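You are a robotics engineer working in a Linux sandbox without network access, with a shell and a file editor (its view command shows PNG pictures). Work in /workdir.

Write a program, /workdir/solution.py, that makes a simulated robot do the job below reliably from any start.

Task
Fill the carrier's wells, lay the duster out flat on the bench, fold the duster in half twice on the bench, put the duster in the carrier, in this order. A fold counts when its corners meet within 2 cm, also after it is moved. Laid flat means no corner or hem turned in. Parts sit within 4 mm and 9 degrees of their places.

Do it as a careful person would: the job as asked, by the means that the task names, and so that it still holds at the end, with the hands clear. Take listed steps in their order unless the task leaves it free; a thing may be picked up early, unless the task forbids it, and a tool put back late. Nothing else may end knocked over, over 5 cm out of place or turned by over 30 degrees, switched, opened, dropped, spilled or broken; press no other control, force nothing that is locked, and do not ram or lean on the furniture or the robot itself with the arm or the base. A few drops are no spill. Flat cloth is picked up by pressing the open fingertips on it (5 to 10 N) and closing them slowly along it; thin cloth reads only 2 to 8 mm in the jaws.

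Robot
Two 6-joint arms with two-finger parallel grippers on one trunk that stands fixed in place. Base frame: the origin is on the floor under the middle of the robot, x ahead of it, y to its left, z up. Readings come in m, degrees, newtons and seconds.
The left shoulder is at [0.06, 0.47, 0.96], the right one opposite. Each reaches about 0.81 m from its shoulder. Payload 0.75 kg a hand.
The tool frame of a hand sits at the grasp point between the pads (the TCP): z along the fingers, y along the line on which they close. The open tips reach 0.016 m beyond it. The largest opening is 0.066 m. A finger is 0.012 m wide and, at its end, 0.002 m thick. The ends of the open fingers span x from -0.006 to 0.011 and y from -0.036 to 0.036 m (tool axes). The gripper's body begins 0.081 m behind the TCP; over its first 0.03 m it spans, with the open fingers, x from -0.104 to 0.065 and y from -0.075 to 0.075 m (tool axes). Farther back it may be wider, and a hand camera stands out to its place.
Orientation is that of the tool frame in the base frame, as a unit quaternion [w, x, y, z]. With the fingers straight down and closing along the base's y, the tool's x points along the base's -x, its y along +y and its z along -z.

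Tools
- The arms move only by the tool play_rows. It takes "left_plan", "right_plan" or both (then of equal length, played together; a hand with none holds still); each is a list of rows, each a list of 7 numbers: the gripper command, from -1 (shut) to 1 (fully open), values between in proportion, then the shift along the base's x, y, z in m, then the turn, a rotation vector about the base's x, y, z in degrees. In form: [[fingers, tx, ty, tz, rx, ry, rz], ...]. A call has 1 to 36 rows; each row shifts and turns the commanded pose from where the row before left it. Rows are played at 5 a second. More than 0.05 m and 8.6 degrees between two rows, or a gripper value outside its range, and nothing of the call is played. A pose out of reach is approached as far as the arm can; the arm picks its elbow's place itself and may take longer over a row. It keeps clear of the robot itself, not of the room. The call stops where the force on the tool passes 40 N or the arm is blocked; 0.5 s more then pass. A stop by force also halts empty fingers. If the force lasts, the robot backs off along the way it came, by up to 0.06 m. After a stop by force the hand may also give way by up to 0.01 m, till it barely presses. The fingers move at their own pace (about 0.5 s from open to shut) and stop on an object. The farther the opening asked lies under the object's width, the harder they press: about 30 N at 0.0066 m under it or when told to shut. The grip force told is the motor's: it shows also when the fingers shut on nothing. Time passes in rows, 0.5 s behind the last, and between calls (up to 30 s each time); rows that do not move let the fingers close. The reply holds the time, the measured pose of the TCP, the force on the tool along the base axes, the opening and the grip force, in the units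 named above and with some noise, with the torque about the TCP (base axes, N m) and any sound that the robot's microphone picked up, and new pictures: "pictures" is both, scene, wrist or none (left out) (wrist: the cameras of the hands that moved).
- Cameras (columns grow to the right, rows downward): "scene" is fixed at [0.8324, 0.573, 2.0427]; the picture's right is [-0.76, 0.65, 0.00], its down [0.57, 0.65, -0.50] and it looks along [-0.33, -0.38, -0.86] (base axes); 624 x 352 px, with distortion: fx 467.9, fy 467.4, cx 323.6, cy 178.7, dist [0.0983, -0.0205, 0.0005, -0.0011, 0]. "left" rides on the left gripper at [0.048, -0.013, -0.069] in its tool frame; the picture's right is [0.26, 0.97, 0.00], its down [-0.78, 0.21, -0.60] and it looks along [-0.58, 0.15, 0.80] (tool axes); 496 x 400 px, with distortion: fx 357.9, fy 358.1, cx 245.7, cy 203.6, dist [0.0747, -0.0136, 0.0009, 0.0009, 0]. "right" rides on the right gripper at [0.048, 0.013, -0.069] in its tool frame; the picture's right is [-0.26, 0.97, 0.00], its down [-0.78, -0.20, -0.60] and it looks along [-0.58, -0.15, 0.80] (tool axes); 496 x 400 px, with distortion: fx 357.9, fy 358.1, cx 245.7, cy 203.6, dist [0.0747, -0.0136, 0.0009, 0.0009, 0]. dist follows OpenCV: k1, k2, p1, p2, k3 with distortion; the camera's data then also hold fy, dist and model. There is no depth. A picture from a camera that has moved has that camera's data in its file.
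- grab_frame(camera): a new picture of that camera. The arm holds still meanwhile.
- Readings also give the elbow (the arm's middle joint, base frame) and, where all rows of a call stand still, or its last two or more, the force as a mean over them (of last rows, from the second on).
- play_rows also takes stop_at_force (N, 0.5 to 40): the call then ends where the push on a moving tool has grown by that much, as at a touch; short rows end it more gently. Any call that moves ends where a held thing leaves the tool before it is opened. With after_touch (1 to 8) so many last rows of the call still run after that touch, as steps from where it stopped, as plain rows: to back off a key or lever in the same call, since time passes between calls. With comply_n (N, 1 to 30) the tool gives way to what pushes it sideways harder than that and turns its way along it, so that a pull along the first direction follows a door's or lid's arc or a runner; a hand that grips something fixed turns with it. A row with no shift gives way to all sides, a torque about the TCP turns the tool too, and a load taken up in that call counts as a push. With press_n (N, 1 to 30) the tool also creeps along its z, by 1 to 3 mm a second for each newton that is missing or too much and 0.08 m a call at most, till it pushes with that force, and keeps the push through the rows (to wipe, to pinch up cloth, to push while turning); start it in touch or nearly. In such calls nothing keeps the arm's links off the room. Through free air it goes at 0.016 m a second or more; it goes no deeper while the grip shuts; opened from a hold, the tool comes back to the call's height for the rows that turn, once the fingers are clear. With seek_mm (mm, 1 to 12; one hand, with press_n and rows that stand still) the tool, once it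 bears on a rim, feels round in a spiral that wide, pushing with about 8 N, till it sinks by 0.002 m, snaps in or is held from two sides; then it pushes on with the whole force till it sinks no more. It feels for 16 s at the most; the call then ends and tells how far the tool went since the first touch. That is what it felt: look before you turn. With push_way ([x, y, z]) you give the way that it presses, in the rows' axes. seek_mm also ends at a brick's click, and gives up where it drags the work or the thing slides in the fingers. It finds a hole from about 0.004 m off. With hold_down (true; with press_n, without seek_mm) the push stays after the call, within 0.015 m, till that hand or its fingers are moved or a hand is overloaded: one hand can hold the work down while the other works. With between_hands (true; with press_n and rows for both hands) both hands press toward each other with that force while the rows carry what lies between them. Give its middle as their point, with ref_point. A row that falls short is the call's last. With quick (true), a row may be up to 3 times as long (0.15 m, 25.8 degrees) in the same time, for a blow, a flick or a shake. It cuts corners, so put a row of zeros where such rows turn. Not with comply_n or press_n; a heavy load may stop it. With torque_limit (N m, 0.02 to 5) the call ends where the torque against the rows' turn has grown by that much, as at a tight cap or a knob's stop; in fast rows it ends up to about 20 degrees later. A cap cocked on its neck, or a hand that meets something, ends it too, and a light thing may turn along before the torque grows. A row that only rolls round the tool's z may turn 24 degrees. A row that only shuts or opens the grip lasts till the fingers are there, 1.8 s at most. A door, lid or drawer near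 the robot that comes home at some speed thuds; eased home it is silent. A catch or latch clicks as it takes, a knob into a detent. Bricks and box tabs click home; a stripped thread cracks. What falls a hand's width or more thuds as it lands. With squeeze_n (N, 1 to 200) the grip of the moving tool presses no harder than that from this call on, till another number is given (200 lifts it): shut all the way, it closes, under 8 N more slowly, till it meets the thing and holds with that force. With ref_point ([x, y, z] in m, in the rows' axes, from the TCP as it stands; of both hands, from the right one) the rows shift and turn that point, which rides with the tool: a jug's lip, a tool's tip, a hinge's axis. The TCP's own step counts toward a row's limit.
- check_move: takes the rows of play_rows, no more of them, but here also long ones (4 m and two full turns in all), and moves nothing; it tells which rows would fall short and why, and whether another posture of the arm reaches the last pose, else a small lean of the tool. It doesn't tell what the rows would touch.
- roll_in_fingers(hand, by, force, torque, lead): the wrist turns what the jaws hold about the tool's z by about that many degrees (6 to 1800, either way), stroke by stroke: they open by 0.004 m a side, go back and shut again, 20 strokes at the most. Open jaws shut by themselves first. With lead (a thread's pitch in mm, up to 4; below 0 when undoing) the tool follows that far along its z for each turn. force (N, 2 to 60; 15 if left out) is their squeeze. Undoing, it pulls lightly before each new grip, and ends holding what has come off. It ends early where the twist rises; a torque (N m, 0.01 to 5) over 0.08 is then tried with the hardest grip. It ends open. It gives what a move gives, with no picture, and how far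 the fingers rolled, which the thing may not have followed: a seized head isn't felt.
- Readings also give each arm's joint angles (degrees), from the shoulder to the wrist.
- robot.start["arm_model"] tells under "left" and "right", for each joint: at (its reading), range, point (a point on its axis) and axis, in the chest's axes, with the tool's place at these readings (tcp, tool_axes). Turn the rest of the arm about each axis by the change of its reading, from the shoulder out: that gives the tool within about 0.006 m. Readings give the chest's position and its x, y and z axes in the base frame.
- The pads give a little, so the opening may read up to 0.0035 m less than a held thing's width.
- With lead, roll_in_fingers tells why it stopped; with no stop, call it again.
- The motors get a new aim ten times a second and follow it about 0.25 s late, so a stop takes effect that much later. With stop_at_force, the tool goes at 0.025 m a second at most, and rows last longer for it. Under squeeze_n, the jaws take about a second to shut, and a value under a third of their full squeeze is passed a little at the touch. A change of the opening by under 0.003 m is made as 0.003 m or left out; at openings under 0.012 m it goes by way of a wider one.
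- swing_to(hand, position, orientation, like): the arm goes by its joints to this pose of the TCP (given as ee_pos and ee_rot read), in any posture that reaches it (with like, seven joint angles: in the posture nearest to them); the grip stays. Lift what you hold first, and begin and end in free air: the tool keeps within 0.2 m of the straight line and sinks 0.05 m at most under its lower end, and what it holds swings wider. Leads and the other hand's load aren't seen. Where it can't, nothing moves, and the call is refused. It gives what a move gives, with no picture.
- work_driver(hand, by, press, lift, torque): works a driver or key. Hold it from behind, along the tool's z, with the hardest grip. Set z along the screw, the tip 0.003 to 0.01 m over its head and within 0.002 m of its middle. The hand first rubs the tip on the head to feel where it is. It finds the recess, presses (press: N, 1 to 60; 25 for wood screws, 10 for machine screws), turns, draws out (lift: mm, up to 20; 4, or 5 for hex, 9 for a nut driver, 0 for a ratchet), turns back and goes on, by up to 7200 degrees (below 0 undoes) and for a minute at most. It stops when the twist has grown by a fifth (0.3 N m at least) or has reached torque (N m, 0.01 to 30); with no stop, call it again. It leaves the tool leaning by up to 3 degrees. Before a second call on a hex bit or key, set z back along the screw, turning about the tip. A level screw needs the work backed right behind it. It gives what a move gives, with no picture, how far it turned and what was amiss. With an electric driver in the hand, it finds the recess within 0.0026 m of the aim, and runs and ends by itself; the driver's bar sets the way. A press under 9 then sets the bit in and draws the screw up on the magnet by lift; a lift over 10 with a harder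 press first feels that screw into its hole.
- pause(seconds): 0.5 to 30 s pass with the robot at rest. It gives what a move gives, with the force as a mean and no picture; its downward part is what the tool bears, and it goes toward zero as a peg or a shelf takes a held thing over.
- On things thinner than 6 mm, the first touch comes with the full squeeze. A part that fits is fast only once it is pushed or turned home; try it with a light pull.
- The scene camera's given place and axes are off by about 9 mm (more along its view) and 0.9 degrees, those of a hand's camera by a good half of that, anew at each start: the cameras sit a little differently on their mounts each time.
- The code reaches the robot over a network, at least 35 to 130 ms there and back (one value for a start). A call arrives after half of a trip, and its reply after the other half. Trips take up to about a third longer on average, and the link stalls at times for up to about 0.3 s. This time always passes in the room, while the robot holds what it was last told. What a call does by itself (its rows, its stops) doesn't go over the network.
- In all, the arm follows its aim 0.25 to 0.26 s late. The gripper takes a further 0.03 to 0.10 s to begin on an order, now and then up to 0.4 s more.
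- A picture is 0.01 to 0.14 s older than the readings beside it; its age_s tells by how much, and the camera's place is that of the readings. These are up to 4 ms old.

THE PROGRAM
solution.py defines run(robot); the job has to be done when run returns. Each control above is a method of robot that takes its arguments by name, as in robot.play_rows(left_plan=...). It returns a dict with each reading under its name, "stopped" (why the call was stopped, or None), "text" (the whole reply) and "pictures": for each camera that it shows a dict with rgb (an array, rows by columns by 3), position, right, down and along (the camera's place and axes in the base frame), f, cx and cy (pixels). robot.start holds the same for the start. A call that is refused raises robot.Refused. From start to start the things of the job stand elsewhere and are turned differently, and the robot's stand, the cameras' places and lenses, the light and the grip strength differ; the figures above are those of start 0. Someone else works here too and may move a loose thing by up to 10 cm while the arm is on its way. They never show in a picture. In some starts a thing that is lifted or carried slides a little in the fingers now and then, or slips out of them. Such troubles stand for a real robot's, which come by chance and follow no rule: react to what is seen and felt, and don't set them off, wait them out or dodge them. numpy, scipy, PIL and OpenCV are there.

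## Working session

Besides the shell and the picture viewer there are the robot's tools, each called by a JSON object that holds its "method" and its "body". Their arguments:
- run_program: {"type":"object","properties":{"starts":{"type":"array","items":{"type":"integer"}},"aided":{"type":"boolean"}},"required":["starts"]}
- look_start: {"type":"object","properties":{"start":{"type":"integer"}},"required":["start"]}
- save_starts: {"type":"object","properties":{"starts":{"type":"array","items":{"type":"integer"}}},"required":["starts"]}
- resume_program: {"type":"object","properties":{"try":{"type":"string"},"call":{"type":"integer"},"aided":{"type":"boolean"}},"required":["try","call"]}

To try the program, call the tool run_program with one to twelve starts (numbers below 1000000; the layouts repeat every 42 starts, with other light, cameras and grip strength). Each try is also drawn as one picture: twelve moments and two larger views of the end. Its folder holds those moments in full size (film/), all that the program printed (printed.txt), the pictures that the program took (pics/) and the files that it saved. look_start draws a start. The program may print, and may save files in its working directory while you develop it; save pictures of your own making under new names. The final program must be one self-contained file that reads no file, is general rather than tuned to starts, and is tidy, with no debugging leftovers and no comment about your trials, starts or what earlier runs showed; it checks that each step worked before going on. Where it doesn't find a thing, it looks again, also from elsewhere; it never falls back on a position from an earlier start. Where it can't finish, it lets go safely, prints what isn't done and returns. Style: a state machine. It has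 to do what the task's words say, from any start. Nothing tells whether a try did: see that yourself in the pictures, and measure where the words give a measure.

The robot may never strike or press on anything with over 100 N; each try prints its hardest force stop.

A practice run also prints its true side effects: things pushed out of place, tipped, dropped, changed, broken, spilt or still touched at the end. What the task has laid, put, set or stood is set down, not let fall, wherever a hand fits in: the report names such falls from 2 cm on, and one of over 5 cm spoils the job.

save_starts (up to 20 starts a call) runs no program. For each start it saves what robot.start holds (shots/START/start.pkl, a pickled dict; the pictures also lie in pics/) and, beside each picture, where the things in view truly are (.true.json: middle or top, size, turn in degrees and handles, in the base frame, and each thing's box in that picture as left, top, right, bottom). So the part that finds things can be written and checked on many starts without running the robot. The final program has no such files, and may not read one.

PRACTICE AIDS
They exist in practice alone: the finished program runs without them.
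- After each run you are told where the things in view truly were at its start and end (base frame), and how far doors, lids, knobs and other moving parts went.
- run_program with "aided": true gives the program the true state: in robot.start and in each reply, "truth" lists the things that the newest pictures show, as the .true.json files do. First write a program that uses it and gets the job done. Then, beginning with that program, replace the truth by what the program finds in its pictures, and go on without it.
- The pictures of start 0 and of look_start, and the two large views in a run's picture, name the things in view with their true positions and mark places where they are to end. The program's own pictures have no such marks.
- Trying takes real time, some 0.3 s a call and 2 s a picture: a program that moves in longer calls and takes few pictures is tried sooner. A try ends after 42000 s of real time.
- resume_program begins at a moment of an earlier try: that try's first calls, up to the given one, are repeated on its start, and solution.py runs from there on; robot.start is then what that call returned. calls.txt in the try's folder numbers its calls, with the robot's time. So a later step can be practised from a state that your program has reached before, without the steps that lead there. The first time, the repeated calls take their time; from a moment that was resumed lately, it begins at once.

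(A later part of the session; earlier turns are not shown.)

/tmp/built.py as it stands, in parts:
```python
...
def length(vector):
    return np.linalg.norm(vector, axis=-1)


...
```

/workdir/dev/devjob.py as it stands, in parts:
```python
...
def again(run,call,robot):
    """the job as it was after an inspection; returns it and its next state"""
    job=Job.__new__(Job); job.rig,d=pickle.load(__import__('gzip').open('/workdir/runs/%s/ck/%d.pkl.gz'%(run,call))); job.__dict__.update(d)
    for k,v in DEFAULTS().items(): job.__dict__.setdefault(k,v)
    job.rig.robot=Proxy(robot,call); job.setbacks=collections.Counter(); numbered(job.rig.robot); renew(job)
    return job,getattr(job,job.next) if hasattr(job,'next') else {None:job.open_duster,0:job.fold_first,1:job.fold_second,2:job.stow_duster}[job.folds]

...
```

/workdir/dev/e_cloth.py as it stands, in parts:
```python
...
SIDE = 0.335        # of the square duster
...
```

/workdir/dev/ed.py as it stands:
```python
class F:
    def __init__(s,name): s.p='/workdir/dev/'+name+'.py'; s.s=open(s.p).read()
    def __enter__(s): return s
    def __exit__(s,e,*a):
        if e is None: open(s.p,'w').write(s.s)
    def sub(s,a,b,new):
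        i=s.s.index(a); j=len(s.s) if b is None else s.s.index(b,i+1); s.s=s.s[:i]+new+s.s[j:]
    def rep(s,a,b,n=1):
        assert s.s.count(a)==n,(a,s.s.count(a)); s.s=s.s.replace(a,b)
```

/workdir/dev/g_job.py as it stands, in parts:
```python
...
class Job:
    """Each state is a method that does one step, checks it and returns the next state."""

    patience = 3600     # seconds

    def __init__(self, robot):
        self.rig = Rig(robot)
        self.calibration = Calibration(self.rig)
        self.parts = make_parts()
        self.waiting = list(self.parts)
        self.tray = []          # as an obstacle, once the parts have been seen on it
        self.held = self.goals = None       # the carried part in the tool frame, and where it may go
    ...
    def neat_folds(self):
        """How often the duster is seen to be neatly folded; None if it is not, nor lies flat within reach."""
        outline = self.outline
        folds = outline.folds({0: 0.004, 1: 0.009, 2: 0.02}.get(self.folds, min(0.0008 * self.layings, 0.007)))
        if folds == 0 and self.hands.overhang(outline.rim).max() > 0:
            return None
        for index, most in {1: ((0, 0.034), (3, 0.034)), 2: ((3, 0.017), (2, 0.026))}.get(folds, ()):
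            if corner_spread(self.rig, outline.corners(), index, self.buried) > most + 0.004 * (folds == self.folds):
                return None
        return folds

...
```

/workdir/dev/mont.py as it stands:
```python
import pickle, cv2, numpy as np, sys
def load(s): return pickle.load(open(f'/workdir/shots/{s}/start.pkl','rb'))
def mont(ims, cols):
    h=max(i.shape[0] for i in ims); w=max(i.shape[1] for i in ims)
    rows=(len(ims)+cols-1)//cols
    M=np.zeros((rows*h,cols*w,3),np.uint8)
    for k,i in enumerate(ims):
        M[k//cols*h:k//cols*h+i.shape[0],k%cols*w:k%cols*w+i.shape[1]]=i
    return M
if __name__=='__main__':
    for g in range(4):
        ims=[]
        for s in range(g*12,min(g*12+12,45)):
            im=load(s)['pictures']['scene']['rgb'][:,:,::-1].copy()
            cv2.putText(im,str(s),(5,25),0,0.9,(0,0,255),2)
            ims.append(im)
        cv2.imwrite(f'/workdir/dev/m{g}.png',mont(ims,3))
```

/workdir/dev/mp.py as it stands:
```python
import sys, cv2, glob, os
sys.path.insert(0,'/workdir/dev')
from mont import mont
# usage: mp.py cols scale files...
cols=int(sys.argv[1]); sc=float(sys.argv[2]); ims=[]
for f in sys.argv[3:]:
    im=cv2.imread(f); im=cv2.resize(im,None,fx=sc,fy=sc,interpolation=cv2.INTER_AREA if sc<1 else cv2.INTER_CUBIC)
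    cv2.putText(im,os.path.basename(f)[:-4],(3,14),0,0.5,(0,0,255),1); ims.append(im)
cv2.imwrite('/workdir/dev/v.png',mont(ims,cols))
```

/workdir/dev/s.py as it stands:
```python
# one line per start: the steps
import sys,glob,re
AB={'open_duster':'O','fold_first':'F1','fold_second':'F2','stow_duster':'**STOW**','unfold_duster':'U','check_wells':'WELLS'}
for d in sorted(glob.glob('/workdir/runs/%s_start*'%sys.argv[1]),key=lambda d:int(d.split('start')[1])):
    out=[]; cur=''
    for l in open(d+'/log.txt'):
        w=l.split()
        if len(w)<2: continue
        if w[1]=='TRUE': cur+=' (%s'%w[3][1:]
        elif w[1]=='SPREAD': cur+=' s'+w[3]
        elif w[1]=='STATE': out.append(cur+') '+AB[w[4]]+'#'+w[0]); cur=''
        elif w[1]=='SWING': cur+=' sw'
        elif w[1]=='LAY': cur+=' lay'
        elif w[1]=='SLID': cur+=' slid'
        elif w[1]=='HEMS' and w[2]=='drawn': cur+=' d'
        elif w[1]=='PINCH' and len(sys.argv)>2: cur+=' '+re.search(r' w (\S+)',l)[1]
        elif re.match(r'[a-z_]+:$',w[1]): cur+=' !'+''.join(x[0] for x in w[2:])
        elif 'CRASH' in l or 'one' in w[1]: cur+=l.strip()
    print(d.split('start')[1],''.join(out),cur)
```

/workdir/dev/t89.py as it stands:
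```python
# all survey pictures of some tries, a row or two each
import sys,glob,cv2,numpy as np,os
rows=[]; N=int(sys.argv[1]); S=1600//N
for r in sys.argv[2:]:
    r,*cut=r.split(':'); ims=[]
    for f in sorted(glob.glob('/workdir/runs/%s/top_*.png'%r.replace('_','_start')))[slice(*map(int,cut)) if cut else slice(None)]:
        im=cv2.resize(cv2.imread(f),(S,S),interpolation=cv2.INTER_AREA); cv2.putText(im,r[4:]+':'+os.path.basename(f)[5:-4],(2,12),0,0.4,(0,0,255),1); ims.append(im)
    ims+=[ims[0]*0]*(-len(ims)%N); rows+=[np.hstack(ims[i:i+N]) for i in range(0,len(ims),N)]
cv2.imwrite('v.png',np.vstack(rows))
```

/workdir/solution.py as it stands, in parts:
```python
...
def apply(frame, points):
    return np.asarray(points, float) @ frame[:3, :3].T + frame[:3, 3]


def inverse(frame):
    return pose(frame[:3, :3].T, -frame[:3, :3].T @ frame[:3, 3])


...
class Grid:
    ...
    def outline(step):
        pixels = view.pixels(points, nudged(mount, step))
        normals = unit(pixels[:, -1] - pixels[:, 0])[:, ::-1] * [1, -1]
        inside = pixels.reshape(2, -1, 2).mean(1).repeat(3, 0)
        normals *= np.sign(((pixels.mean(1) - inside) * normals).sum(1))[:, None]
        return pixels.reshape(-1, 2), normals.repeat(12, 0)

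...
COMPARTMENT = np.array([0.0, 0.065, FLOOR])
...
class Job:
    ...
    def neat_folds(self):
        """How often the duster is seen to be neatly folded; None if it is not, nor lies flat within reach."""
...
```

```bash
cd /workdir/dev; sed -i 's/((0, 0.034), (3, 0.034))/((0, 0.024), (3, 0.024))/' g_job.py; grep -n "0.024), (3" g_job.py | head; cat > x_end.py <<'E'
import sys; sys.path.insert(0,'/workdir/dev')
from devjob import *
@guarded
def run(robot):
    job,st=again('219_start155',467,robot); job.hands.pinched=True; job.hands.skim=0.002
    job.run(job.resume)
E
cp x_end.py ../solution.py; grep -n "def again" -A14 devjob.py
```

```text
200:        for index, most in {1: ((0, 0.024), (3, 0.024)), 2: ((3, 0.017), (2, 0.026))}.get(folds, ()):
30:def again(run,call,robot):
31-    """the job as it was after an inspection; returns it and its next state"""
32-    job=Job.__new__(Job); job.rig,d=pickle.load(__import__('gzip').open('/workdir/runs/%s/ck/%d.pkl.gz'%(run,call))); job.__dict__.update(d)
33-    for k,v in DEFAULTS().items(): job.__dict__.setdefault(k,v)
34-    job.rig.robot=Proxy(robot,call); job.setbacks=collections.Counter(); numbered(job.rig.robot); renew(job)
35-    return job,getattr(job,job.next) if hasattr(job,'next') else {None:job.open_duster,0:job.fold_first,1:job.fold_second,2:job.stow_duster}[job.folds]
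36-
37-def watch_pinches(job):
38-    """a picture after every closing"""
39-    real=job.rig.robot._r
40-    class W:
41-        def __getattr__(s,n): return getattr(real,n)
42-        def play_rows(s,**k):
43-            side='left' if 'left_plan' in k else 'right'; closing='press_n' in k and k[side+'_plan'][-1][0]<-0.99
44-            r=real.play_rows(**k,**({'pictures':'wrist'} if closing else {}))
```

{"method": "resume_program", "body": {"try": "219_start155", "call": 467, "aided": true}}

```text
start 155: the program ran to its end; ended at 892 s after 62 calls; force stops 0; side effects: none; picture: runs/239_start155/film.png
truly, at the start (base frame, m): screen spray middle [0.61, -0.368, 0.796], turned -87.0 degrees; contact cleaner middle [0.604, -0.238, 0.791], turned -87.0 degrees; dusting brush middle [0.598, -0.113, 0.784], turned -87.0 degrees; heat paste middle [0.613, -0.432, 0.767], turned -87.0 degrees; solder dispenser middle [0.607, -0.303, 0.775], turned -87.0 degrees; fuse pack middle [0.601, -0.173, 0.77], turned -87.0 degrees; duster middle [0.489, 0.191, 0.761], its own corners [[0.463, 0.197, 0.741], [0.411, 0.126, 0.761], [0.616, 0.169, 0.741], [0.522, 0.298, 0.742]], 24% lying open; bench top [0.59, -0.177, 0.74], turned -88.0 degrees; carrier top [0.403, -0.198, 0.744], turned -88.0 degrees; house-call carrier middle [0.405, -0.263, 0.757], turned -88.0 degrees; long steel tray middle [0.606, -0.273, 0.746], turned -87.0 degrees
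truly, at the end (base frame, m): screen spray middle [0.473, -0.341, 0.796], turned -37.0 degrees; contact cleaner middle [0.475, -0.405, 0.791], turned -96.0 degrees; dusting brush middle [0.404, -0.343, 0.784], turned -157.0 degrees; heat paste middle [0.405, -0.406, 0.767], turned -97.0 degrees; solder dispenser middle [0.333, -0.345, 0.775], turned -85.0 degrees; fuse pack middle [0.336, -0.408, 0.77], turned 91.0 degrees; duster middle [0.402, -0.184, 0.749], its own corners [[0.333, -0.094, 0.748], [0.327, -0.106, 0.754], [0.322, -0.112, 0.753], [0.328, -0.095, 0.745]], 26% lying open; bench top [0.59, -0.177, 0.74], turned -88.0 degrees; carrier top [0.398, -0.199, 0.744], turned -89.0 degrees; folded blue t-shirt middle [0.492, -0.665, 0.769], turned -87.0 degrees; folded blue t-shirt middle [0.499, -0.672, 0.749], turned -90.0 degrees; house-call carrier middle [0.399, -0.264, 0.757], turned -89.0 degrees
```

```bash
cd /workdir/dev; python3 build.py; cat ../runs/239*/printed.txt | tail -5; grep -E "STATE|PINCH|SPREAD|TRUE" ../runs/239*/log.txt | cut -c1-150
```

```text
2564 lines
unbound set()
unused [] []
471    TRUE open 0.27 top 0.764 pairs(01 12 23 30 02 13) [16.  8. 19. 11. 18. 17.] z [ 7. 15. 19.  1.]
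483    SPREAD 3 14
485    SPREAD 2 0
485    TRUE open 0.26 top 0.763 pairs(01 12 23 30 02 13) [12.  5. 11. 10. 16.  8.] z [ 2.  9. 11.  1.]
485 STATE folds 2 stow_duster t=801
493    PINCH under r t=821 tip [0.395 0.088 0.769] lean 44 str 0.87 F [-6.3 -8.   7.4] w 65.7 miss [-0.  1.  1.] 
494    PINCH r t=823 tip [0.396 0.062 0.755] lean 44 str 0.84 F [ 3.4  3.8 -3. ] w 0.0  
504    SPREAD 3 13
506    SPREAD 2 0
506    TRUE open 0.26 top 0.762 pairs(01 12 23 30 02 13) [12.  5. 10. 10. 16.  8.] z [ 2.  9. 11.  1.]
506 STATE folds 2 stow_duster t=843
514    PINCH under r t=862 tip [0.402 0.11  0.769] lean 44 str 0.90 F [-6.1 -9.7 10.2] w 65.7 miss [-10.   5.  -4.] 
515    PINCH r t=865 tip [0.385 0.094 0.752] lean 45 str 0.87 F [2.9 5.7 3.9] w 3.6  
524    SPREAD 3 20
526    SPREAD 2 27
526    TRUE open 0.26 top 0.771 pairs(01 12 23 30 02 13) [15.  8. 20.  6. 22. 14.] z [ 8. 14. 13.  5.]
526 STATE folds 2 check_wells t=885
```

```bash
cd /workdir/dev; grep -n "def stack" -A8 *.py | head -14; for d in ../runs/2[0-3]*_start*; do [ -f $d/log.txt ] && grep -q "stowed" $d/log.txt && { echo $d; grep -E "PINCH under|stowed|STATE|TRUE open|SPREAD|PINCH r" $d/log.txt | grep -B7 -A4 "stowed" | grep -E "TRUE|stowed|PINCH|SPREAD" | sed -e 's/TRUE open.*top/top/; s/pairs([0-9 ]*)//; s/t=.*\] w/w/; s/  */ /g; s/^[0-9]* //' | tr '\n' '|' | cut -c1-420; echo; }; done | tail -44; python3 mp.py 4 0.8 ../runs/239_start155/top_*
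```

```text
devutil.py:88:def stack(rig,say):
devutil.py-89-    d=truth_of(rig.robot.grab_frame(camera='scene')).get('duster')
devutil.py-90-    if d:
devutil.py-91-        c=np.array(d['own_corners']); low=np.argsort(c[:,2])
devutil.py-92-        print('STACK',say,'max %.0f'%(length(c[:,None]-c).max()*1e3),'xy %.0f'%(length((c[:,None]-c)[...,:2]).max()*1e3),((c[3]-UP*BENCH)*1e3).round().astype(int),'rel',*((c[:3]-c[3])*1e3).round().astype(int))
devutil.py-93-builtins.stack=stack
devutil.py-94-def hems(rig,say):
devutil.py-95-    d=truth_of(rig.robot.grab_frame(camera='scene')).get('duster')
devutil.py-96-    if d: print('HEMS',say,*((np.array(d['own_corners'])-UP*BENCH)*1e3).round().astype(int))
../runs/219_start144
SPREAD 3 21|SPREAD 2 11|top 0.759 [11. 3. 12. 4. 11. 13.] z [ 2. 13. 13. 1.]|PINCH under r w 65.8 miss [0. 1. 1.] |PINCH r w 4.3 |STACK stowed max 13 xy 5 [ 294 -125 5] rel [ 2 -1 2] [ 1 -3 11] [-1 -5 12]|SPREAD 3 5|SPREAD 2 7|top 0.761 [ 9. 3. 13. 3. 11. 11.] z [ 7. 16. 17. 5.]|

../runs/219_start146
SPREAD 3 11|SPREAD 2 11|top 0.761 [13. 12. 6. 7. 6. 10.] z [ 1. 12. 3. 2.]|PINCH under r w 65.9 miss [2. 1. 1.] |PINCH r w 3.6 |STACK stowed max 12 xy 4 [311 -85 6] rel [ 3 1 -1] [ 2 -3 10] [-1 0 2]|SPREAD 3 7|SPREAD 2 7|top 0.762 [12. 9. 2. 3. 5. 11.] z [ 5. 16. 8. 6.]|

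../runs/219_start149
SPREAD 3 5|SPREAD 2 18|top 0.76 [17. 16. 7. 3. 8. 15.] z [ 1. 17. 2. 2.]|PINCH under r w 66.0 miss [-0. 1. 1.] |PINCH r w 3.9 |STACK stowed max 16 xy 4 [312 -69 6] rel [-2 -3 -1] [-1 -1 15] [-4 0 1]|SPREAD 3 4|SPREAD 2 2|top 0.762 [16. 14. 4. 4. 4. 15.] z [ 5. 21. 7. 6.]|

../runs/219_start151
SPREAD 3 11|SPREAD 2 19|top 0.759 [ 8. 5. 8. 6. 12. 3.] z [2. 4. 7. 1.]|PINCH under r w 65.9 miss [-0. 2. 1.] |PINCH r w 4.2 |STACK stowed max 10 xy 9 [ 294 -157 5] rel [4 0 2] [-3 -1 4] [-5 -3 4]|SPREAD 3 5|SPREAD 2 11|top 0.76 [ 7. 3. 7. 4. 10. 5.] z [7. 9. 9. 5.]|

../runs/219_start152
SPREAD 3 7|SPREAD 2 19|top 0.76 [12. 5. 15. 5. 13. 16.] z [ 3. 9. 10. 1.]|PINCH under r w 65.8 miss [ 1. -0. 1.] |PINCH r w 4.6 |STACK stowed max 18 xy 16 [ 343 -189 5] rel [-2 0 4] [-13 -3 8] [-15 -6 8]|top 0.764 [12. 4. 18. 4. 15. 16.] z [ 9. 13. 13. 5.]|PINCH r w 0.0 |PINCH r w 2.8 |

../runs/219_start154
SPREAD 3 12|SPREAD 2 20|top 0.76 [11. 17. 15. 8. 19. 9.] z [ 2. 1. 15. 1.]|PINCH under r w 65.5 miss [0. 0. 1.] |PINCH r w 3.8 |STACK stowed max 17 xy 15 [ 326 -133 5] rel [ 6 -1 2] [-8 4 1] [-9 1 10]|SPREAD 3 5|SPREAD 2 18|top 0.762 [15. 10. 13. 6. 17. 9.] z [ 7. 6. 15. 5.]|

../runs/219_start156
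SPREAD 3 9|SPREAD 2 6|top 0.76 [ 5. 11. 12. 5. 11. 9.] z [ 2. 4. 13. 1.]|PINCH under r w 66.0 miss [-0. 2. 2.] |PINCH r w 4.3 |STACK stowed max 7 xy 4 [ 324 -123 5] rel [3 0 2] [1 2 4] [-1 0 7]|SPREAD 3 3|SPREAD 2 6|top 0.76 [3. 4. 7. 4. 6. 5.] z [ 7. 9. 12. 5.]|

../runs/225_start155
PINCH r w 2.2 |STACK stowed max 53 xy 49 [ 288 -122 32] rel [ 0 6 -1] [10 -6 4] [ -2 -43 19]|top 0.791 [16. 42. 47. 6. 53. 12.] z [31. 36. 51. 32.]|

../runs/226_start155
PINCH r w 2.2 |STACK stowed max 46 xy 45 [ 288 -135 38] rel [2 4 3] [12 -8 5] [ -7 -40 15]|top 0.793 [16. 39. 43. 5. 46. 15.] z [41. 43. 53. 38.]|

../runs/227_start155
PINCH r w 2.2 |top 0.764 [18. 39. 40. 11. 49. 18.] z [ 7. 16. 1. 1.]|PINCH under r w 65.8 miss [ 1. -1. 1.] |PINCH r w 3.1 |STACK stowed max 51 xy 51 [ 316 -100 5] rel [4 3 2] [ 8 -9 13] [-22 -41 0]|top 0.768 [17. 46. 47. 5. 51. 18.] z [ 7. 18. 5. 5.]|

../runs/228_start155
top 0.763 [17. 33. 33. 12. 43. 17.] z [ 7. 15. 1. 1.]|PINCH under r w 65.7 miss [-2. 3. 1.] |PINCH r w 3.1 |STACK stowed max 41 xy 41 [ 314 -117 5] rel [4 2 2] [ 5 -10 13] [-21 -31 0]|top 0.768 [16. 36. 37. 5. 41. 17.] z [ 7. 18. 5. 5.]|

../runs/239_start155
PINCH r w 0.0 |SPREAD 3 13|SPREAD 2 0|top 0.762 [12. 5. 10. 10. 16. 8.] z [ 2. 9. 11. 1.]|PINCH under r w 65.7 miss [-10. 5. -4.] |PINCH r w 3.6 |STACK stowed max 22 xy 21 [328 -95 5] rel [5 1 3] [ -1 -11 9] [ -6 -17 8]|SPREAD 3 20|SPREAD 2 27|top 0.771 [15. 8. 20. 6. 22. 14.] z [ 8. 14. 13. 5.]|
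```

View /workdir/dev/v.png

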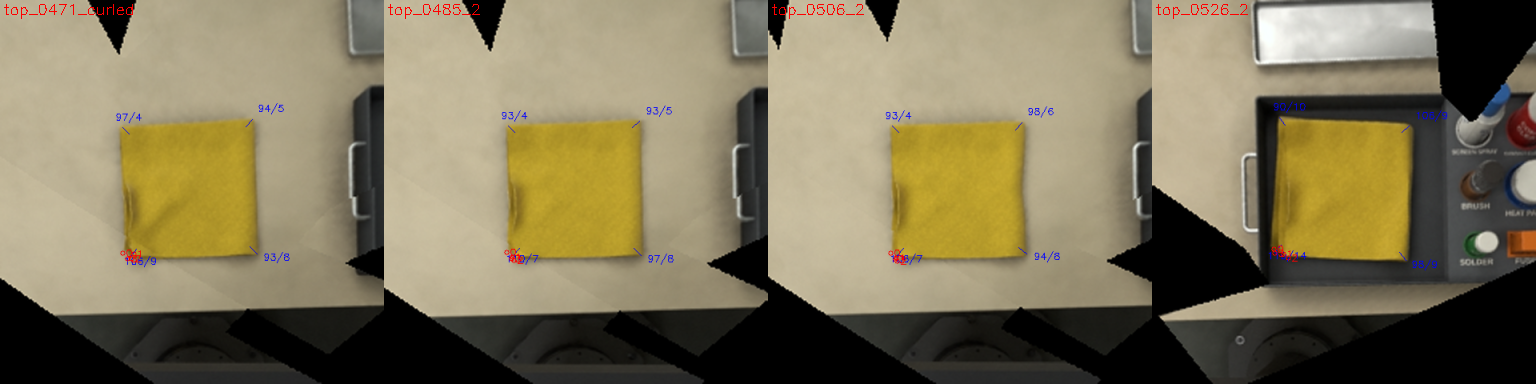

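```bash
cd /workdir/dev; grep -n "def take_crease" -A8 old/e_cloth_c21.py | cut -c1-200; grep -hE "PINCH under|PINCH r" ../runs/219_start155/log.txt | tail -14 | cut -c1-130; grep -c . ../runs/229_start1*/printed.txt | tr '\n' ' '; grep stow ../runs/229_start1*/printed.txt | cut -c9-; for r in 227 228 230 231 232 233 234 235 236; do grep -HE "PINCH under" -A1 ../runs/${r}_*/log.txt | cut -c9-160; done
```

```text
838:    def take_crease(self, point, inward, firmly):
839-        """Work a finger of the right hand under the crease, and grip all layers by their faces."""
840-        rig, arm, tools = self.rig, self.right, sawing(self.right, point, inward, self.solids) or [None]
841-        self.press_on(arm, tools[0], OPENING, 3)
842-        tools = [shifted(tool, UP * (arm.tool[2, 3] - tools[0][2, 3] + (-0.0035 if firmly else 0.002))) for tool in tools]
843-        rig.play({arm: tools[1:]})
844-        note(rig, 'PINCH under', arm, tools[-1])  # DEV
845-        if gap(arm.tool, tools[-1])[3:] @ inward > 0.008:
846-            rig.move({arm: shifted(tools[0], UP * 0.005)}, speed=0.06)
332    PINCH r t=554 tip [0.406 0.01  0.764] lean 6 str 0.94 F [ 0.3  0.8 -3. ] w 2.5  
386    PINCH r t=642 tip [0.292 0.011 0.766] lean 3 str 0.86 F [ 1.1  3.3 -2.9] w 2.0  
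475    PINCH under r t=792 tip [0.395 0.091 0.769] lean 44 str 0.87 F [-6.6 -8.9  8.5] w 65.7 miss [-0.  1.  1.] 
476    PINCH r t=795 tip [0.393 0.064 0.752] lean 44 str 0.84 F [ 4.4  6.2 -4.5] w 0.0  
496    PINCH under r t=834 tip [0.395 0.118 0.769] lean 44 str 0.91 F [-5.6 -8.8  5.8] w 65.9 miss [-1.  1.  1.] 
497    PINCH r t=836 tip [0.394 0.092 0.752] lean 44 str 0.88 F [ 5.4  6.3 -4.5] w 0.0  
517    PINCH under r t=875 tip [0.392 0.142 0.771] lean 47 str 0.94 F [-6.5 -9.4  7.7] w 65.7 miss [-1.  2.  2.] 
518    PINCH r t=877 tip [0.393 0.121 0.753] lean 47 str 0.91 F [ 5.9  6.9 -3.6] w 0.0  
536    PINCH under r t=915 tip [0.395 0.171 0.772] lean 50 str 0.93 F [-5.6 -7.6  6. ] w 65.9 miss [ 1. -1.  1.] 
537    PINCH r t=917 tip [0.392 0.144 0.754] lean 50 str 0.89 F [ 3.8  5.9 -5.2] w 0.0  
569    PINCH under r t=976 tip [0.398 0.092 0.769] lean 44 str 0.88 F [-5.2 -5.8  4.7] w 65.8 miss [-0.  1.  1.] 
570    PINCH r t=979 tip [0.399 0.067 0.753] lean 44 str 0.85 F [ 3.6  5.6 -2.7] w 0.0  
606    PINCH r t=1050 tip [0.377 0.12  0.766] lean 39 str 0.94 F [ 0.2 -0.2 -3.5] w 2.0  
649    PINCH r t=1126 tip [0.456 0.041 0.764] lean 30 str 0.94 F [ 4.3  8.1 -3.5] w 2.8  
../runs/229_start159/printed.txt:2 ../runs/229_start160/printed.txt:1 ../runs/229_start161/printed.txt:1 ../runs/229_start162/printed.txt:1 ../runs/229_start163/printed.txt:11 ../runs/229_start164/printed.txt:3 ../runs/229_start165/printed.txt:1 ../runs/229_start166/printed.txt:1 ../runs/229_start167/printed.txt:6 ../runs/229_start168/printed.txt:12 ../runs/229_start169/printed.txt:4 ../runs/229_start170/printed.txt:7 229_start167/printed.txt:stow_duster: the finger did not get under the duster
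229_start167/printed.txt:stow_duster: the finger did not get under the duster
229_start167/printed.txt:stow_duster: the finger did not get under the duster
229_start167/printed.txt:stow_duster: the finger did not get under the duster
229_start167/printed.txt:stow_duster: the finger did not get under the duster
227_start155/log.txt:494    PINCH under r t=827 tip [0.388 0.099 0.769] lean 44 str 0.89 F [-4.9 -6.6  5.8] w 65.8 miss [ 1. -1.  1.] 
227_start155/log.txt-495    PINCH r t=830 tip [0.392 0.072 0.756] lean 44 str 0.86 F [5.  5.4 0.1] w 3.1  
228_start155/log.txt:492    PINCH under r t=821 tip [0.398 0.096 0.769] lean 44 str 0.91 F [-6.  -7.6  6.5] w 65.7 miss [-2.  3.  1.] 
228_start155/log.txt-493    PINCH r t=824 tip [0.4   0.076 0.758] lean 44 str 0.89 F [ 5.3  6.6 -1.1] w 3.1  grep: ../runs/230_*/log.txt: No such file or directory
```

```bash
cd /workdir/dev; cat > /tmp/e.py <<'E'
from ed import F
with F('g_job') as f:
    f.rep("most + 0.004 * (folds == self.folds):","most + 0.004 * (folds == self.folds and not self.stowed):",1)
    f.rep("""        self.stowed = abs(apply(inverse(self.carrier), self.outline.rim) - COMPARTMENT)[:, :2].max() < 0.115
""","",1)
    f.rep("""        self.expected, folds = self.outline.middle, self.neat_folds()
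""","""        self.stowed = abs(apply(inverse(self.carrier), self.outline.rim) - COMPARTMENT)[:, :2].max() < 0.115
        self.expected, folds = self.outline.middle, self.neat_folds()
""",1)
with F('e_cloth') as f:
    f.rep("max(self.skim - 0.005, -0.0035)","max(self.skim - 0.003, -0.0035)",1)
E
PYTHONPATH=.:$PYTHONPATH python3 /tmp/e.py; cp x_end.py ../solution.py
```

```text
(no output)
```

{"method": "resume_program", "body": {"try": "219_start155", "call": 467, "aided": true}}

```text
start 155: the program ran to its end; ended at 1330 s after 316 calls; force stops 0; side effects: none; picture: runs/240_start155/film.png
truly, at the start (base frame, m): screen spray middle [0.61, -0.368, 0.796], turned -87.0 degrees; contact cleaner middle [0.604, -0.238, 0.791], turned -87.0 degrees; dusting brush middle [0.598, -0.113, 0.784], turned -87.0 degrees; heat paste middle [0.613, -0.432, 0.767], turned -87.0 degrees; solder dispenser middle [0.607, -0.303, 0.775], turned -87.0 degrees; fuse pack middle [0.601, -0.173, 0.77], turned -87.0 degrees; duster middle [0.489, 0.191, 0.761], its own corners [[0.463, 0.197, 0.741], [0.411, 0.126, 0.761], [0.616, 0.169, 0.741], [0.522, 0.298, 0.742]], 24% lying open; bench top [0.59, -0.177, 0.74], turned -88.0 degrees; carrier top [0.403, -0.198, 0.744], turned -88.0 degrees; house-call carrier middle [0.405, -0.263, 0.757], turned -88.0 degrees; long steel tray middle [0.606, -0.273, 0.746], turned -87.0 degrees
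truly, at the end (base frame, m): screen spray middle [0.473, -0.341, 0.796], turned -37.0 degrees; contact cleaner middle [0.475, -0.405, 0.791], turned -96.0 degrees; dusting brush middle [0.404, -0.343, 0.784], turned -157.0 degrees; heat paste middle [0.405, -0.406, 0.767], turned -97.0 degrees; solder dispenser middle [0.333, -0.345, 0.775], turned -85.0 degrees; fuse pack middle [0.336, -0.408, 0.77], turned 91.0 degrees; duster middle [0.501, 0.178, 0.744], its own corners [[0.594, 0.275, 0.754], [0.389, 0.339, 0.741], [0.334, 0.031, 0.747], [0.571, 0.017, 0.752]], 75% lying open; bench top [0.59, -0.177, 0.74], turned -88.0 degrees; carrier top [0.398, -0.198, 0.744], turned -89.0 degrees; folded blue t-shirt middle [0.492, -0.665, 0.769], turned -87.0 degrees; folded blue t-shirt middle [0.499, -0.672, 0.749], turned -90.0 degrees; house-call carrier middle [0.399, -0.263, 0.757], turned -89.0 degrees
```

```bash
cd /workdir/dev; python3 build.py; cat ../runs/240*/printed.txt | tail -5; grep -E "STATE|PINCH|SPREAD|TRUE|STACK" ../runs/240*/log.txt | cut -c1-150
```

```text
2564 lines
unbound set()
unused [] []
471    TRUE open 0.27 top 0.764 pairs(01 12 23 30 02 13) [16.  8. 19. 11. 18. 17.] z [ 7. 15. 19.  1.]
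483    SPREAD 3 14
485    SPREAD 2 3
485    TRUE open 0.26 top 0.762 pairs(01 12 23 30 02 13) [13.  5. 13. 10. 17.  9.] z [ 2. 10. 13.  1.]
485 STATE folds 2 stow_duster t=801
493    PINCH under r t=820 tip [0.395 0.092 0.77 ] lean 44 str 0.87 F [-5.  -4.4  4.1] w 65.5 miss [ 2. -2.  1.] 
494    PINCH r t=823 tip [0.4   0.061 0.756] lean 44 str 0.84 F [ 4.   4.1 -2.5] w 0.0  
504    SPREAD 3 13
506    SPREAD 2 5
506    TRUE open 0.26 top 0.762 pairs(01 12 23 30 02 13) [12.  5. 12.  9. 16.  9.] z [ 2. 10. 12.  1.]
506 STATE folds 2 stow_duster t=842
514    PINCH under r t=862 tip [0.393 0.111 0.769] lean 44 str 0.89 F [-6.9 -9.7  8.2] w 65.8 miss [-4.  3. -2.] 
515    PINCH r t=864 tip [0.388 0.089 0.75 ] lean 44 str 0.86 F [ 4.7  6.5 -0.2] w 0.0  
525    SPREAD 3 18
527    SPREAD 2 11
527    TRUE open 0.27 top 0.769 pairs(01 12 23 30 02 13) [13.  8. 13.  9. 19. 11.] z [ 2. 11. 10.  1.]
527 STATE folds 2 stow_duster t=884
535    PINCH under r t=903 tip [0.399 0.117 0.769] lean 44 str 0.91 F [-5.4 -9.7  7.9] w 65.7 miss [-8.  4. -4.] 
536    PINCH r t=906 tip [0.388 0.104 0.757] lean 45 str 0.88 F [3.3 5.7 2.8] w 3.6  
541 STACK stowed max 34 xy 33 [323 -90  15] rel [6 0 5] [ -8 -23  -2] [-14 -26  -2]
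545    SPREAD 3 33
545    TRUE open 0.27 top 0.77 pairs(01 12 23 30 02 13) [28.  7. 30.  8. 34. 24.] z [20. 13. 13. 15.]
545 STATE folds 2 unfold_duster t=924
551    PINCH r t=940 tip [ 0.346 -0.136  0.77 ] lean 0 str 0.72 F [ 1.   1.6 -2.9] w 0.0  
561    PINCH r t=955 tip [ 0.345 -0.14   0.774] lean 1 str 0.72 F [ 0.4  0.8 -3.7] w 2.2  
571    TRUE open 0.26 top 0.801 pairs(01 12 23 30 02 13) [156.  26. 156.   7. 162. 150.] z [ 1. 16.  9.  4.]
571 STATE folds None open_duster t=978
580    PINCH r t=995 tip [0.445 0.091 0.762] lean 40 str 0.91 F [ 5.4  6.1 -4.4] w 3.1  
588    PINCH l t=1009 tip [0.456 0.203 0.764] lean 35 str 0.69 F [ 4.2 -1.9 -2.8] w 2.2  
614    TRUE open 0.7 top 0.763 pairs(01 12 23 30 02 13) [324. 255. 322.  88. 268. 411.] z [1. 6. 1. 1.]
614 STATE folds None open_duster t=1048
626    TRUE open 0.67 top 0.772 pairs(01 12 23 30 02 13) [291. 245. 322.  88. 267. 379.] z [1. 6. 1. 1.]
626 STATE folds None open_duster t=1067
635    PINCH r t=1084 tip [ 0.327 -0.052  0.764] lean 15 str 0.87 F [-0.7  0.  -2.8] w 2.0  
643    PINCH l t=1098 tip [0.274 0.162 0.77 ] lean 31 str 0.48 F [ 2.1 -2.6 -4.4] w 2.9  
667    TRUE open 0.83 top 0.762 pairs(01 12 23 30 02 13) [318. 229. 294. 264. 401. 383.] z [4. 3. 1. 1.]
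667 STATE folds None open_duster t=1134
676    PINCH r t=1151 tip [0.296 0.008 0.761] lean 3 str 0.86 F [-0.3 -0.2 -3.9] w 1.5  
684    PINCH l t=1164 tip [0.278 0.262 0.765] lean 3 str 0.49 F [-1.6  1.3 -3.2] w 2.0  
710    TRUE open 0.88 top 0.756 pairs(01 12 23 30 02 13) [329. 231. 327. 273. 424. 402.] z [3. 3. 1. 2.]
710 STATE folds None open_duster t=1206
719    PINCH r t=1224 tip [ 0.303 -0.006  0.765] lean 3 str 0.84 F [ 0.6  3.  -3.1] w 2.0  
727    PINCH l t=1237 tip [0.276 0.25  0.764] lean 3 str 0.50 F [ 0.1  0.4 -2.9] w 2.5  
749    TRUE open 0.86 top 0.757 pairs(01 12 23 30 02 13) [324. 230. 328. 265. 415. 403.] z [7. 3. 1. 6.]
749 STATE folds None open_duster t=1273
758    PINCH r t=1290 tip [0.281 0.012 0.765] lean 3 str 0.85 F [ 0.6  0.  -2.7] w 1.7  
766    PINCH l t=1303 tip [0.27  0.262 0.765] lean 4 str 0.48 F [ 0.1  0.4 -3. ] w 2.4  
```

```bash
cd /workdir/dev; sed -i 's/max(self.skim - 0.003, -0.0035)/max(self.skim - 0.005, -0.0035)/' e_cloth.py; ls -l --time-style=full-iso old/built_c20a.py | cut -c30-; for d in ../runs/229_start*; do echo $(basename $d) $(stat -c %y $d/calls.txt | cut -c12-19) $(tail -1 $d/calls.txt | cut -c1-50); done; stat -c '%y %n' ../runs/228*/calls.txt; df -h /workdir | tail -1; du -sh ../runs/229_start163 ../runs; python3 build.py; grep -nE "DEV|print\(|checkpoint|draw\(|note\(" ../solution.py
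```

```text
50 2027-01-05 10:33:21.095516544 +0000 old/built_c20a.py
229_start159 00:00:00 730 1231.8 s play_rows
229_start160 00:00:00 607 981.3 s play_rows
229_start161 00:00:00 393 660.6 s play_rows
229_start162 00:00:00 486 777.8 s play_rows
229_start163 00:00:00 2230 3681.1 s play_rows
229_start164 00:00:00 1375 2349.1 s play_rows
229_start165 00:00:00 351 568.4 s play_rows
229_start166 00:00:00 424 715.2 s play_rows
229_start167 00:00:00 465 841.2 s play_rows
229_start168 00:00:00 2187 3644.1 s play_rows
229_start169 00:00:00 486 834.1 s play_rows
229_start170 00:00:00 1367 2334.4 s play_rows
1970-01-01 00:00:00.000000000 +0000 ../runs/228_start155/calls.txt
/dev/vda        252G   16G   66G  20% /
174M	../runs/229_start163
13G	../runs
2564 lines
unbound set()
unused [] []
2303:                print(f"{state.__name__}: {setback}")
2349:        print("Not done: " + "; ".join(undone) + "." if undone else "Done.")
```

```bash
cd /workdir/dev; grep -E "CHOICE|SWING|LAY " ../runs/240*/log.txt | cut -c1-80; python3 t89.py 8 240_155:4:20 237_178:8:20 237_181:5:13 237_182:9:20
```

```text
545    CHOICE inf None
571    CHOICE 3.7 (108, 98, None)
603    LAY span 0.144 release at 0.290 0.035
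614    CHOICE 8.6 (110, 98, array([0.5913, 0.0173]))
626    CHOICE 4.9 (101, 114, None)
656    LAY span 0.236 release at 0.300 0.015
667    CHOICE 2.3 (98, 93, None)
689    SWING span 0.279 reach 0.310
710    CHOICE 4.1 (94, 95, None)
732    SWING span 0.279 reach 0.310
749    CHOICE 5.7 (90, 98, None)
778    LAY span 0.279 release at 0.320 0.025
```

View /workdir/dev/v.png

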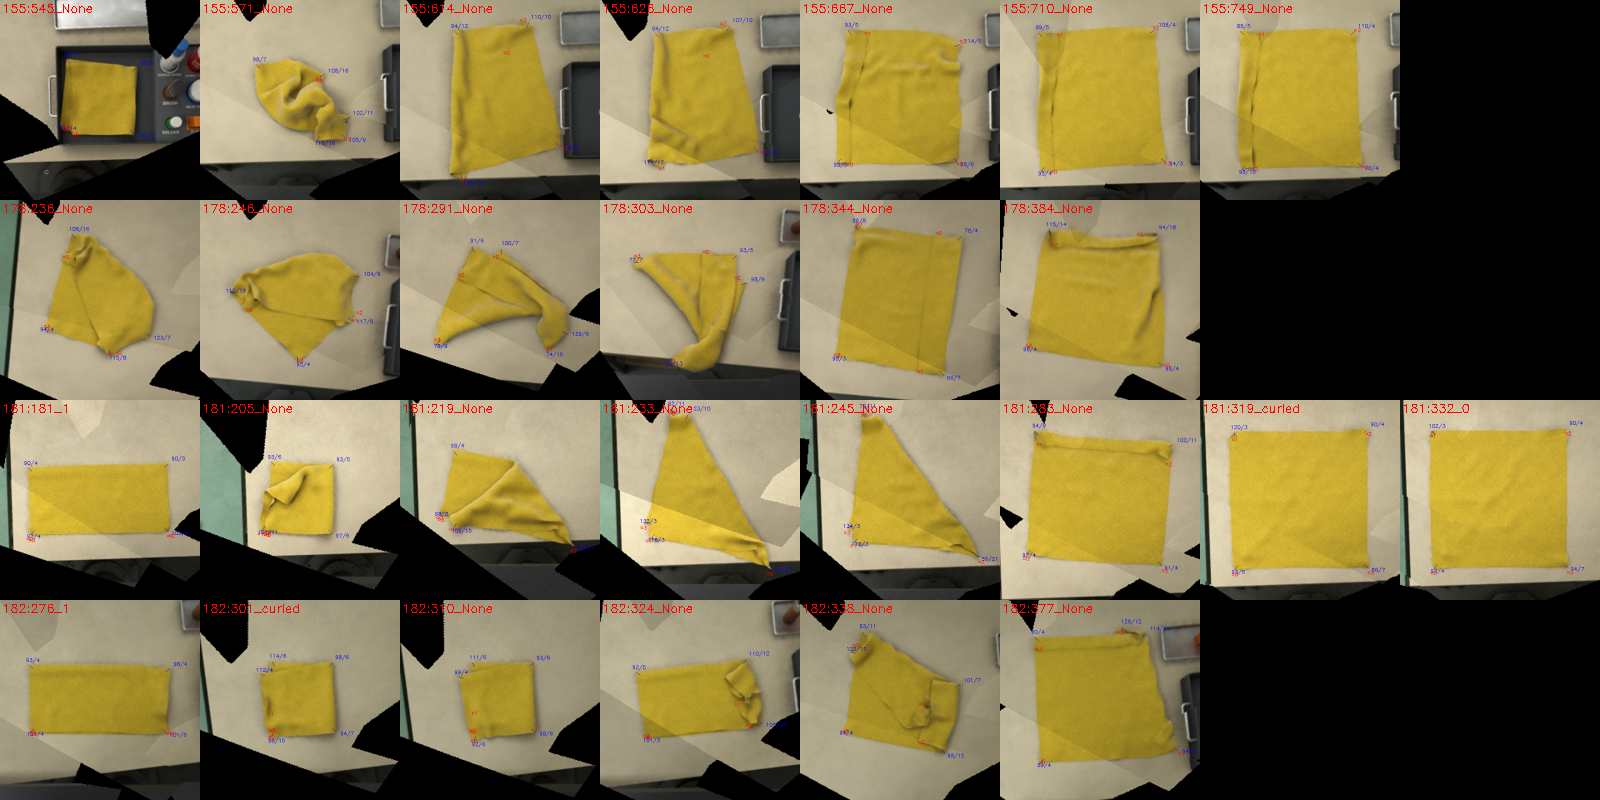

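```bash
cd /workdir/dev; cat > /tmp/e.py <<'E'
from ed import F
with F('e_cloth') as f:
    f.rep("""        swing = near_hem and self.swings < 2 and""","""        most = 2 if length(second.point - first.point) > SIDE - 0.025 else 1      # a swing does not open a side that is turned in
        swing = near_hem and self.swings < most and""",1)
E
PYTHONPATH=.:$PYTHONPATH python3 /tmp/e.py; find /workdir/dev /tmp/bash_jobs* -maxdepth 2 -newermt '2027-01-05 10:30' ! -newermt '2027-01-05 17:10' -printf '%TH:%TM\n' 2>/dev/null | sort -u | tr '\n' ' '; python3 build.py
```

```text
10:32 10:33 14:03 14:14 14:43 15:28 15:40 15:41 16:06 16:08 16:22 16:24 16:25 17:08 17:09 2565 lines
unbound set()
unused [] []
```

```bash
cd /workdir/dev; sed -i 's/patience = 3600/patience = 3400/' g_job.py; python3 build.py; cp ../solution.py old/built_c22a.py; for f in a_core b_sight c_parts d_setup e_cloth g_job; do cp $f.py old/${f}_c22.py; done; cd /tmp && python3 -c "
import importlib.util as u
s=u.spec_from_file_location('s','/workdir/solution.py'); m=u.module_from_spec(s); s.loader.exec_module(m); print(m.Job.patience)"; diff /workdir/dev/old/built_c21a.py /workdir/solution.py
```

```text
2565 lines
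unbound set()
unused [] []
3400
2259c2259,2260
<         swing = near_hem and self.swings < 2 and (cost < 3.5 or outline.area > 0.7 * SIDE ** 2) and span > hands.whole_hem - 0.02
---
>         most = 2 if length(second.point - first.point) > SIDE - 0.025 else 1      # a swing does not open a side that is turned in
>         swing = near_hem and self.swings < most and (cost < 3.5 or outline.area > 0.7 * SIDE ** 2) and span > hands.whole_hem - 0.02
2273c2274
<     patience = 3600     # seconds
---
>     patience = 3400     # seconds
2460,2461c2461,2462
<         for index, most in {1: ((0, 0.034), (3, 0.034)), 2: ((3, 0.017), (2, 0.026))}.get(folds, ()):
<             if corner_spread(self.rig, outline.corners(), index, self.buried) > most + 0.004 * (folds == self.folds):
---
>         for index, most in {1: ((0, 0.024), (3, 0.024)), 2: ((3, 0.017), (2, 0.026))}.get(folds, ()):
>             if corner_spread(self.rig, outline.corners(), index, self.buried) > most + 0.004 * (folds == self.folds and not self.stowed):
2479a2481
>         self.stowed = abs(apply(inverse(self.carrier), self.outline.rim) - COMPARTMENT)[:, :2].max() < 0.115
2482d2483
<         self.stowed = abs(apply(inverse(self.carrier), self.outline.rim) - COMPARTMENT)[:, :2].max() < 0.115
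```

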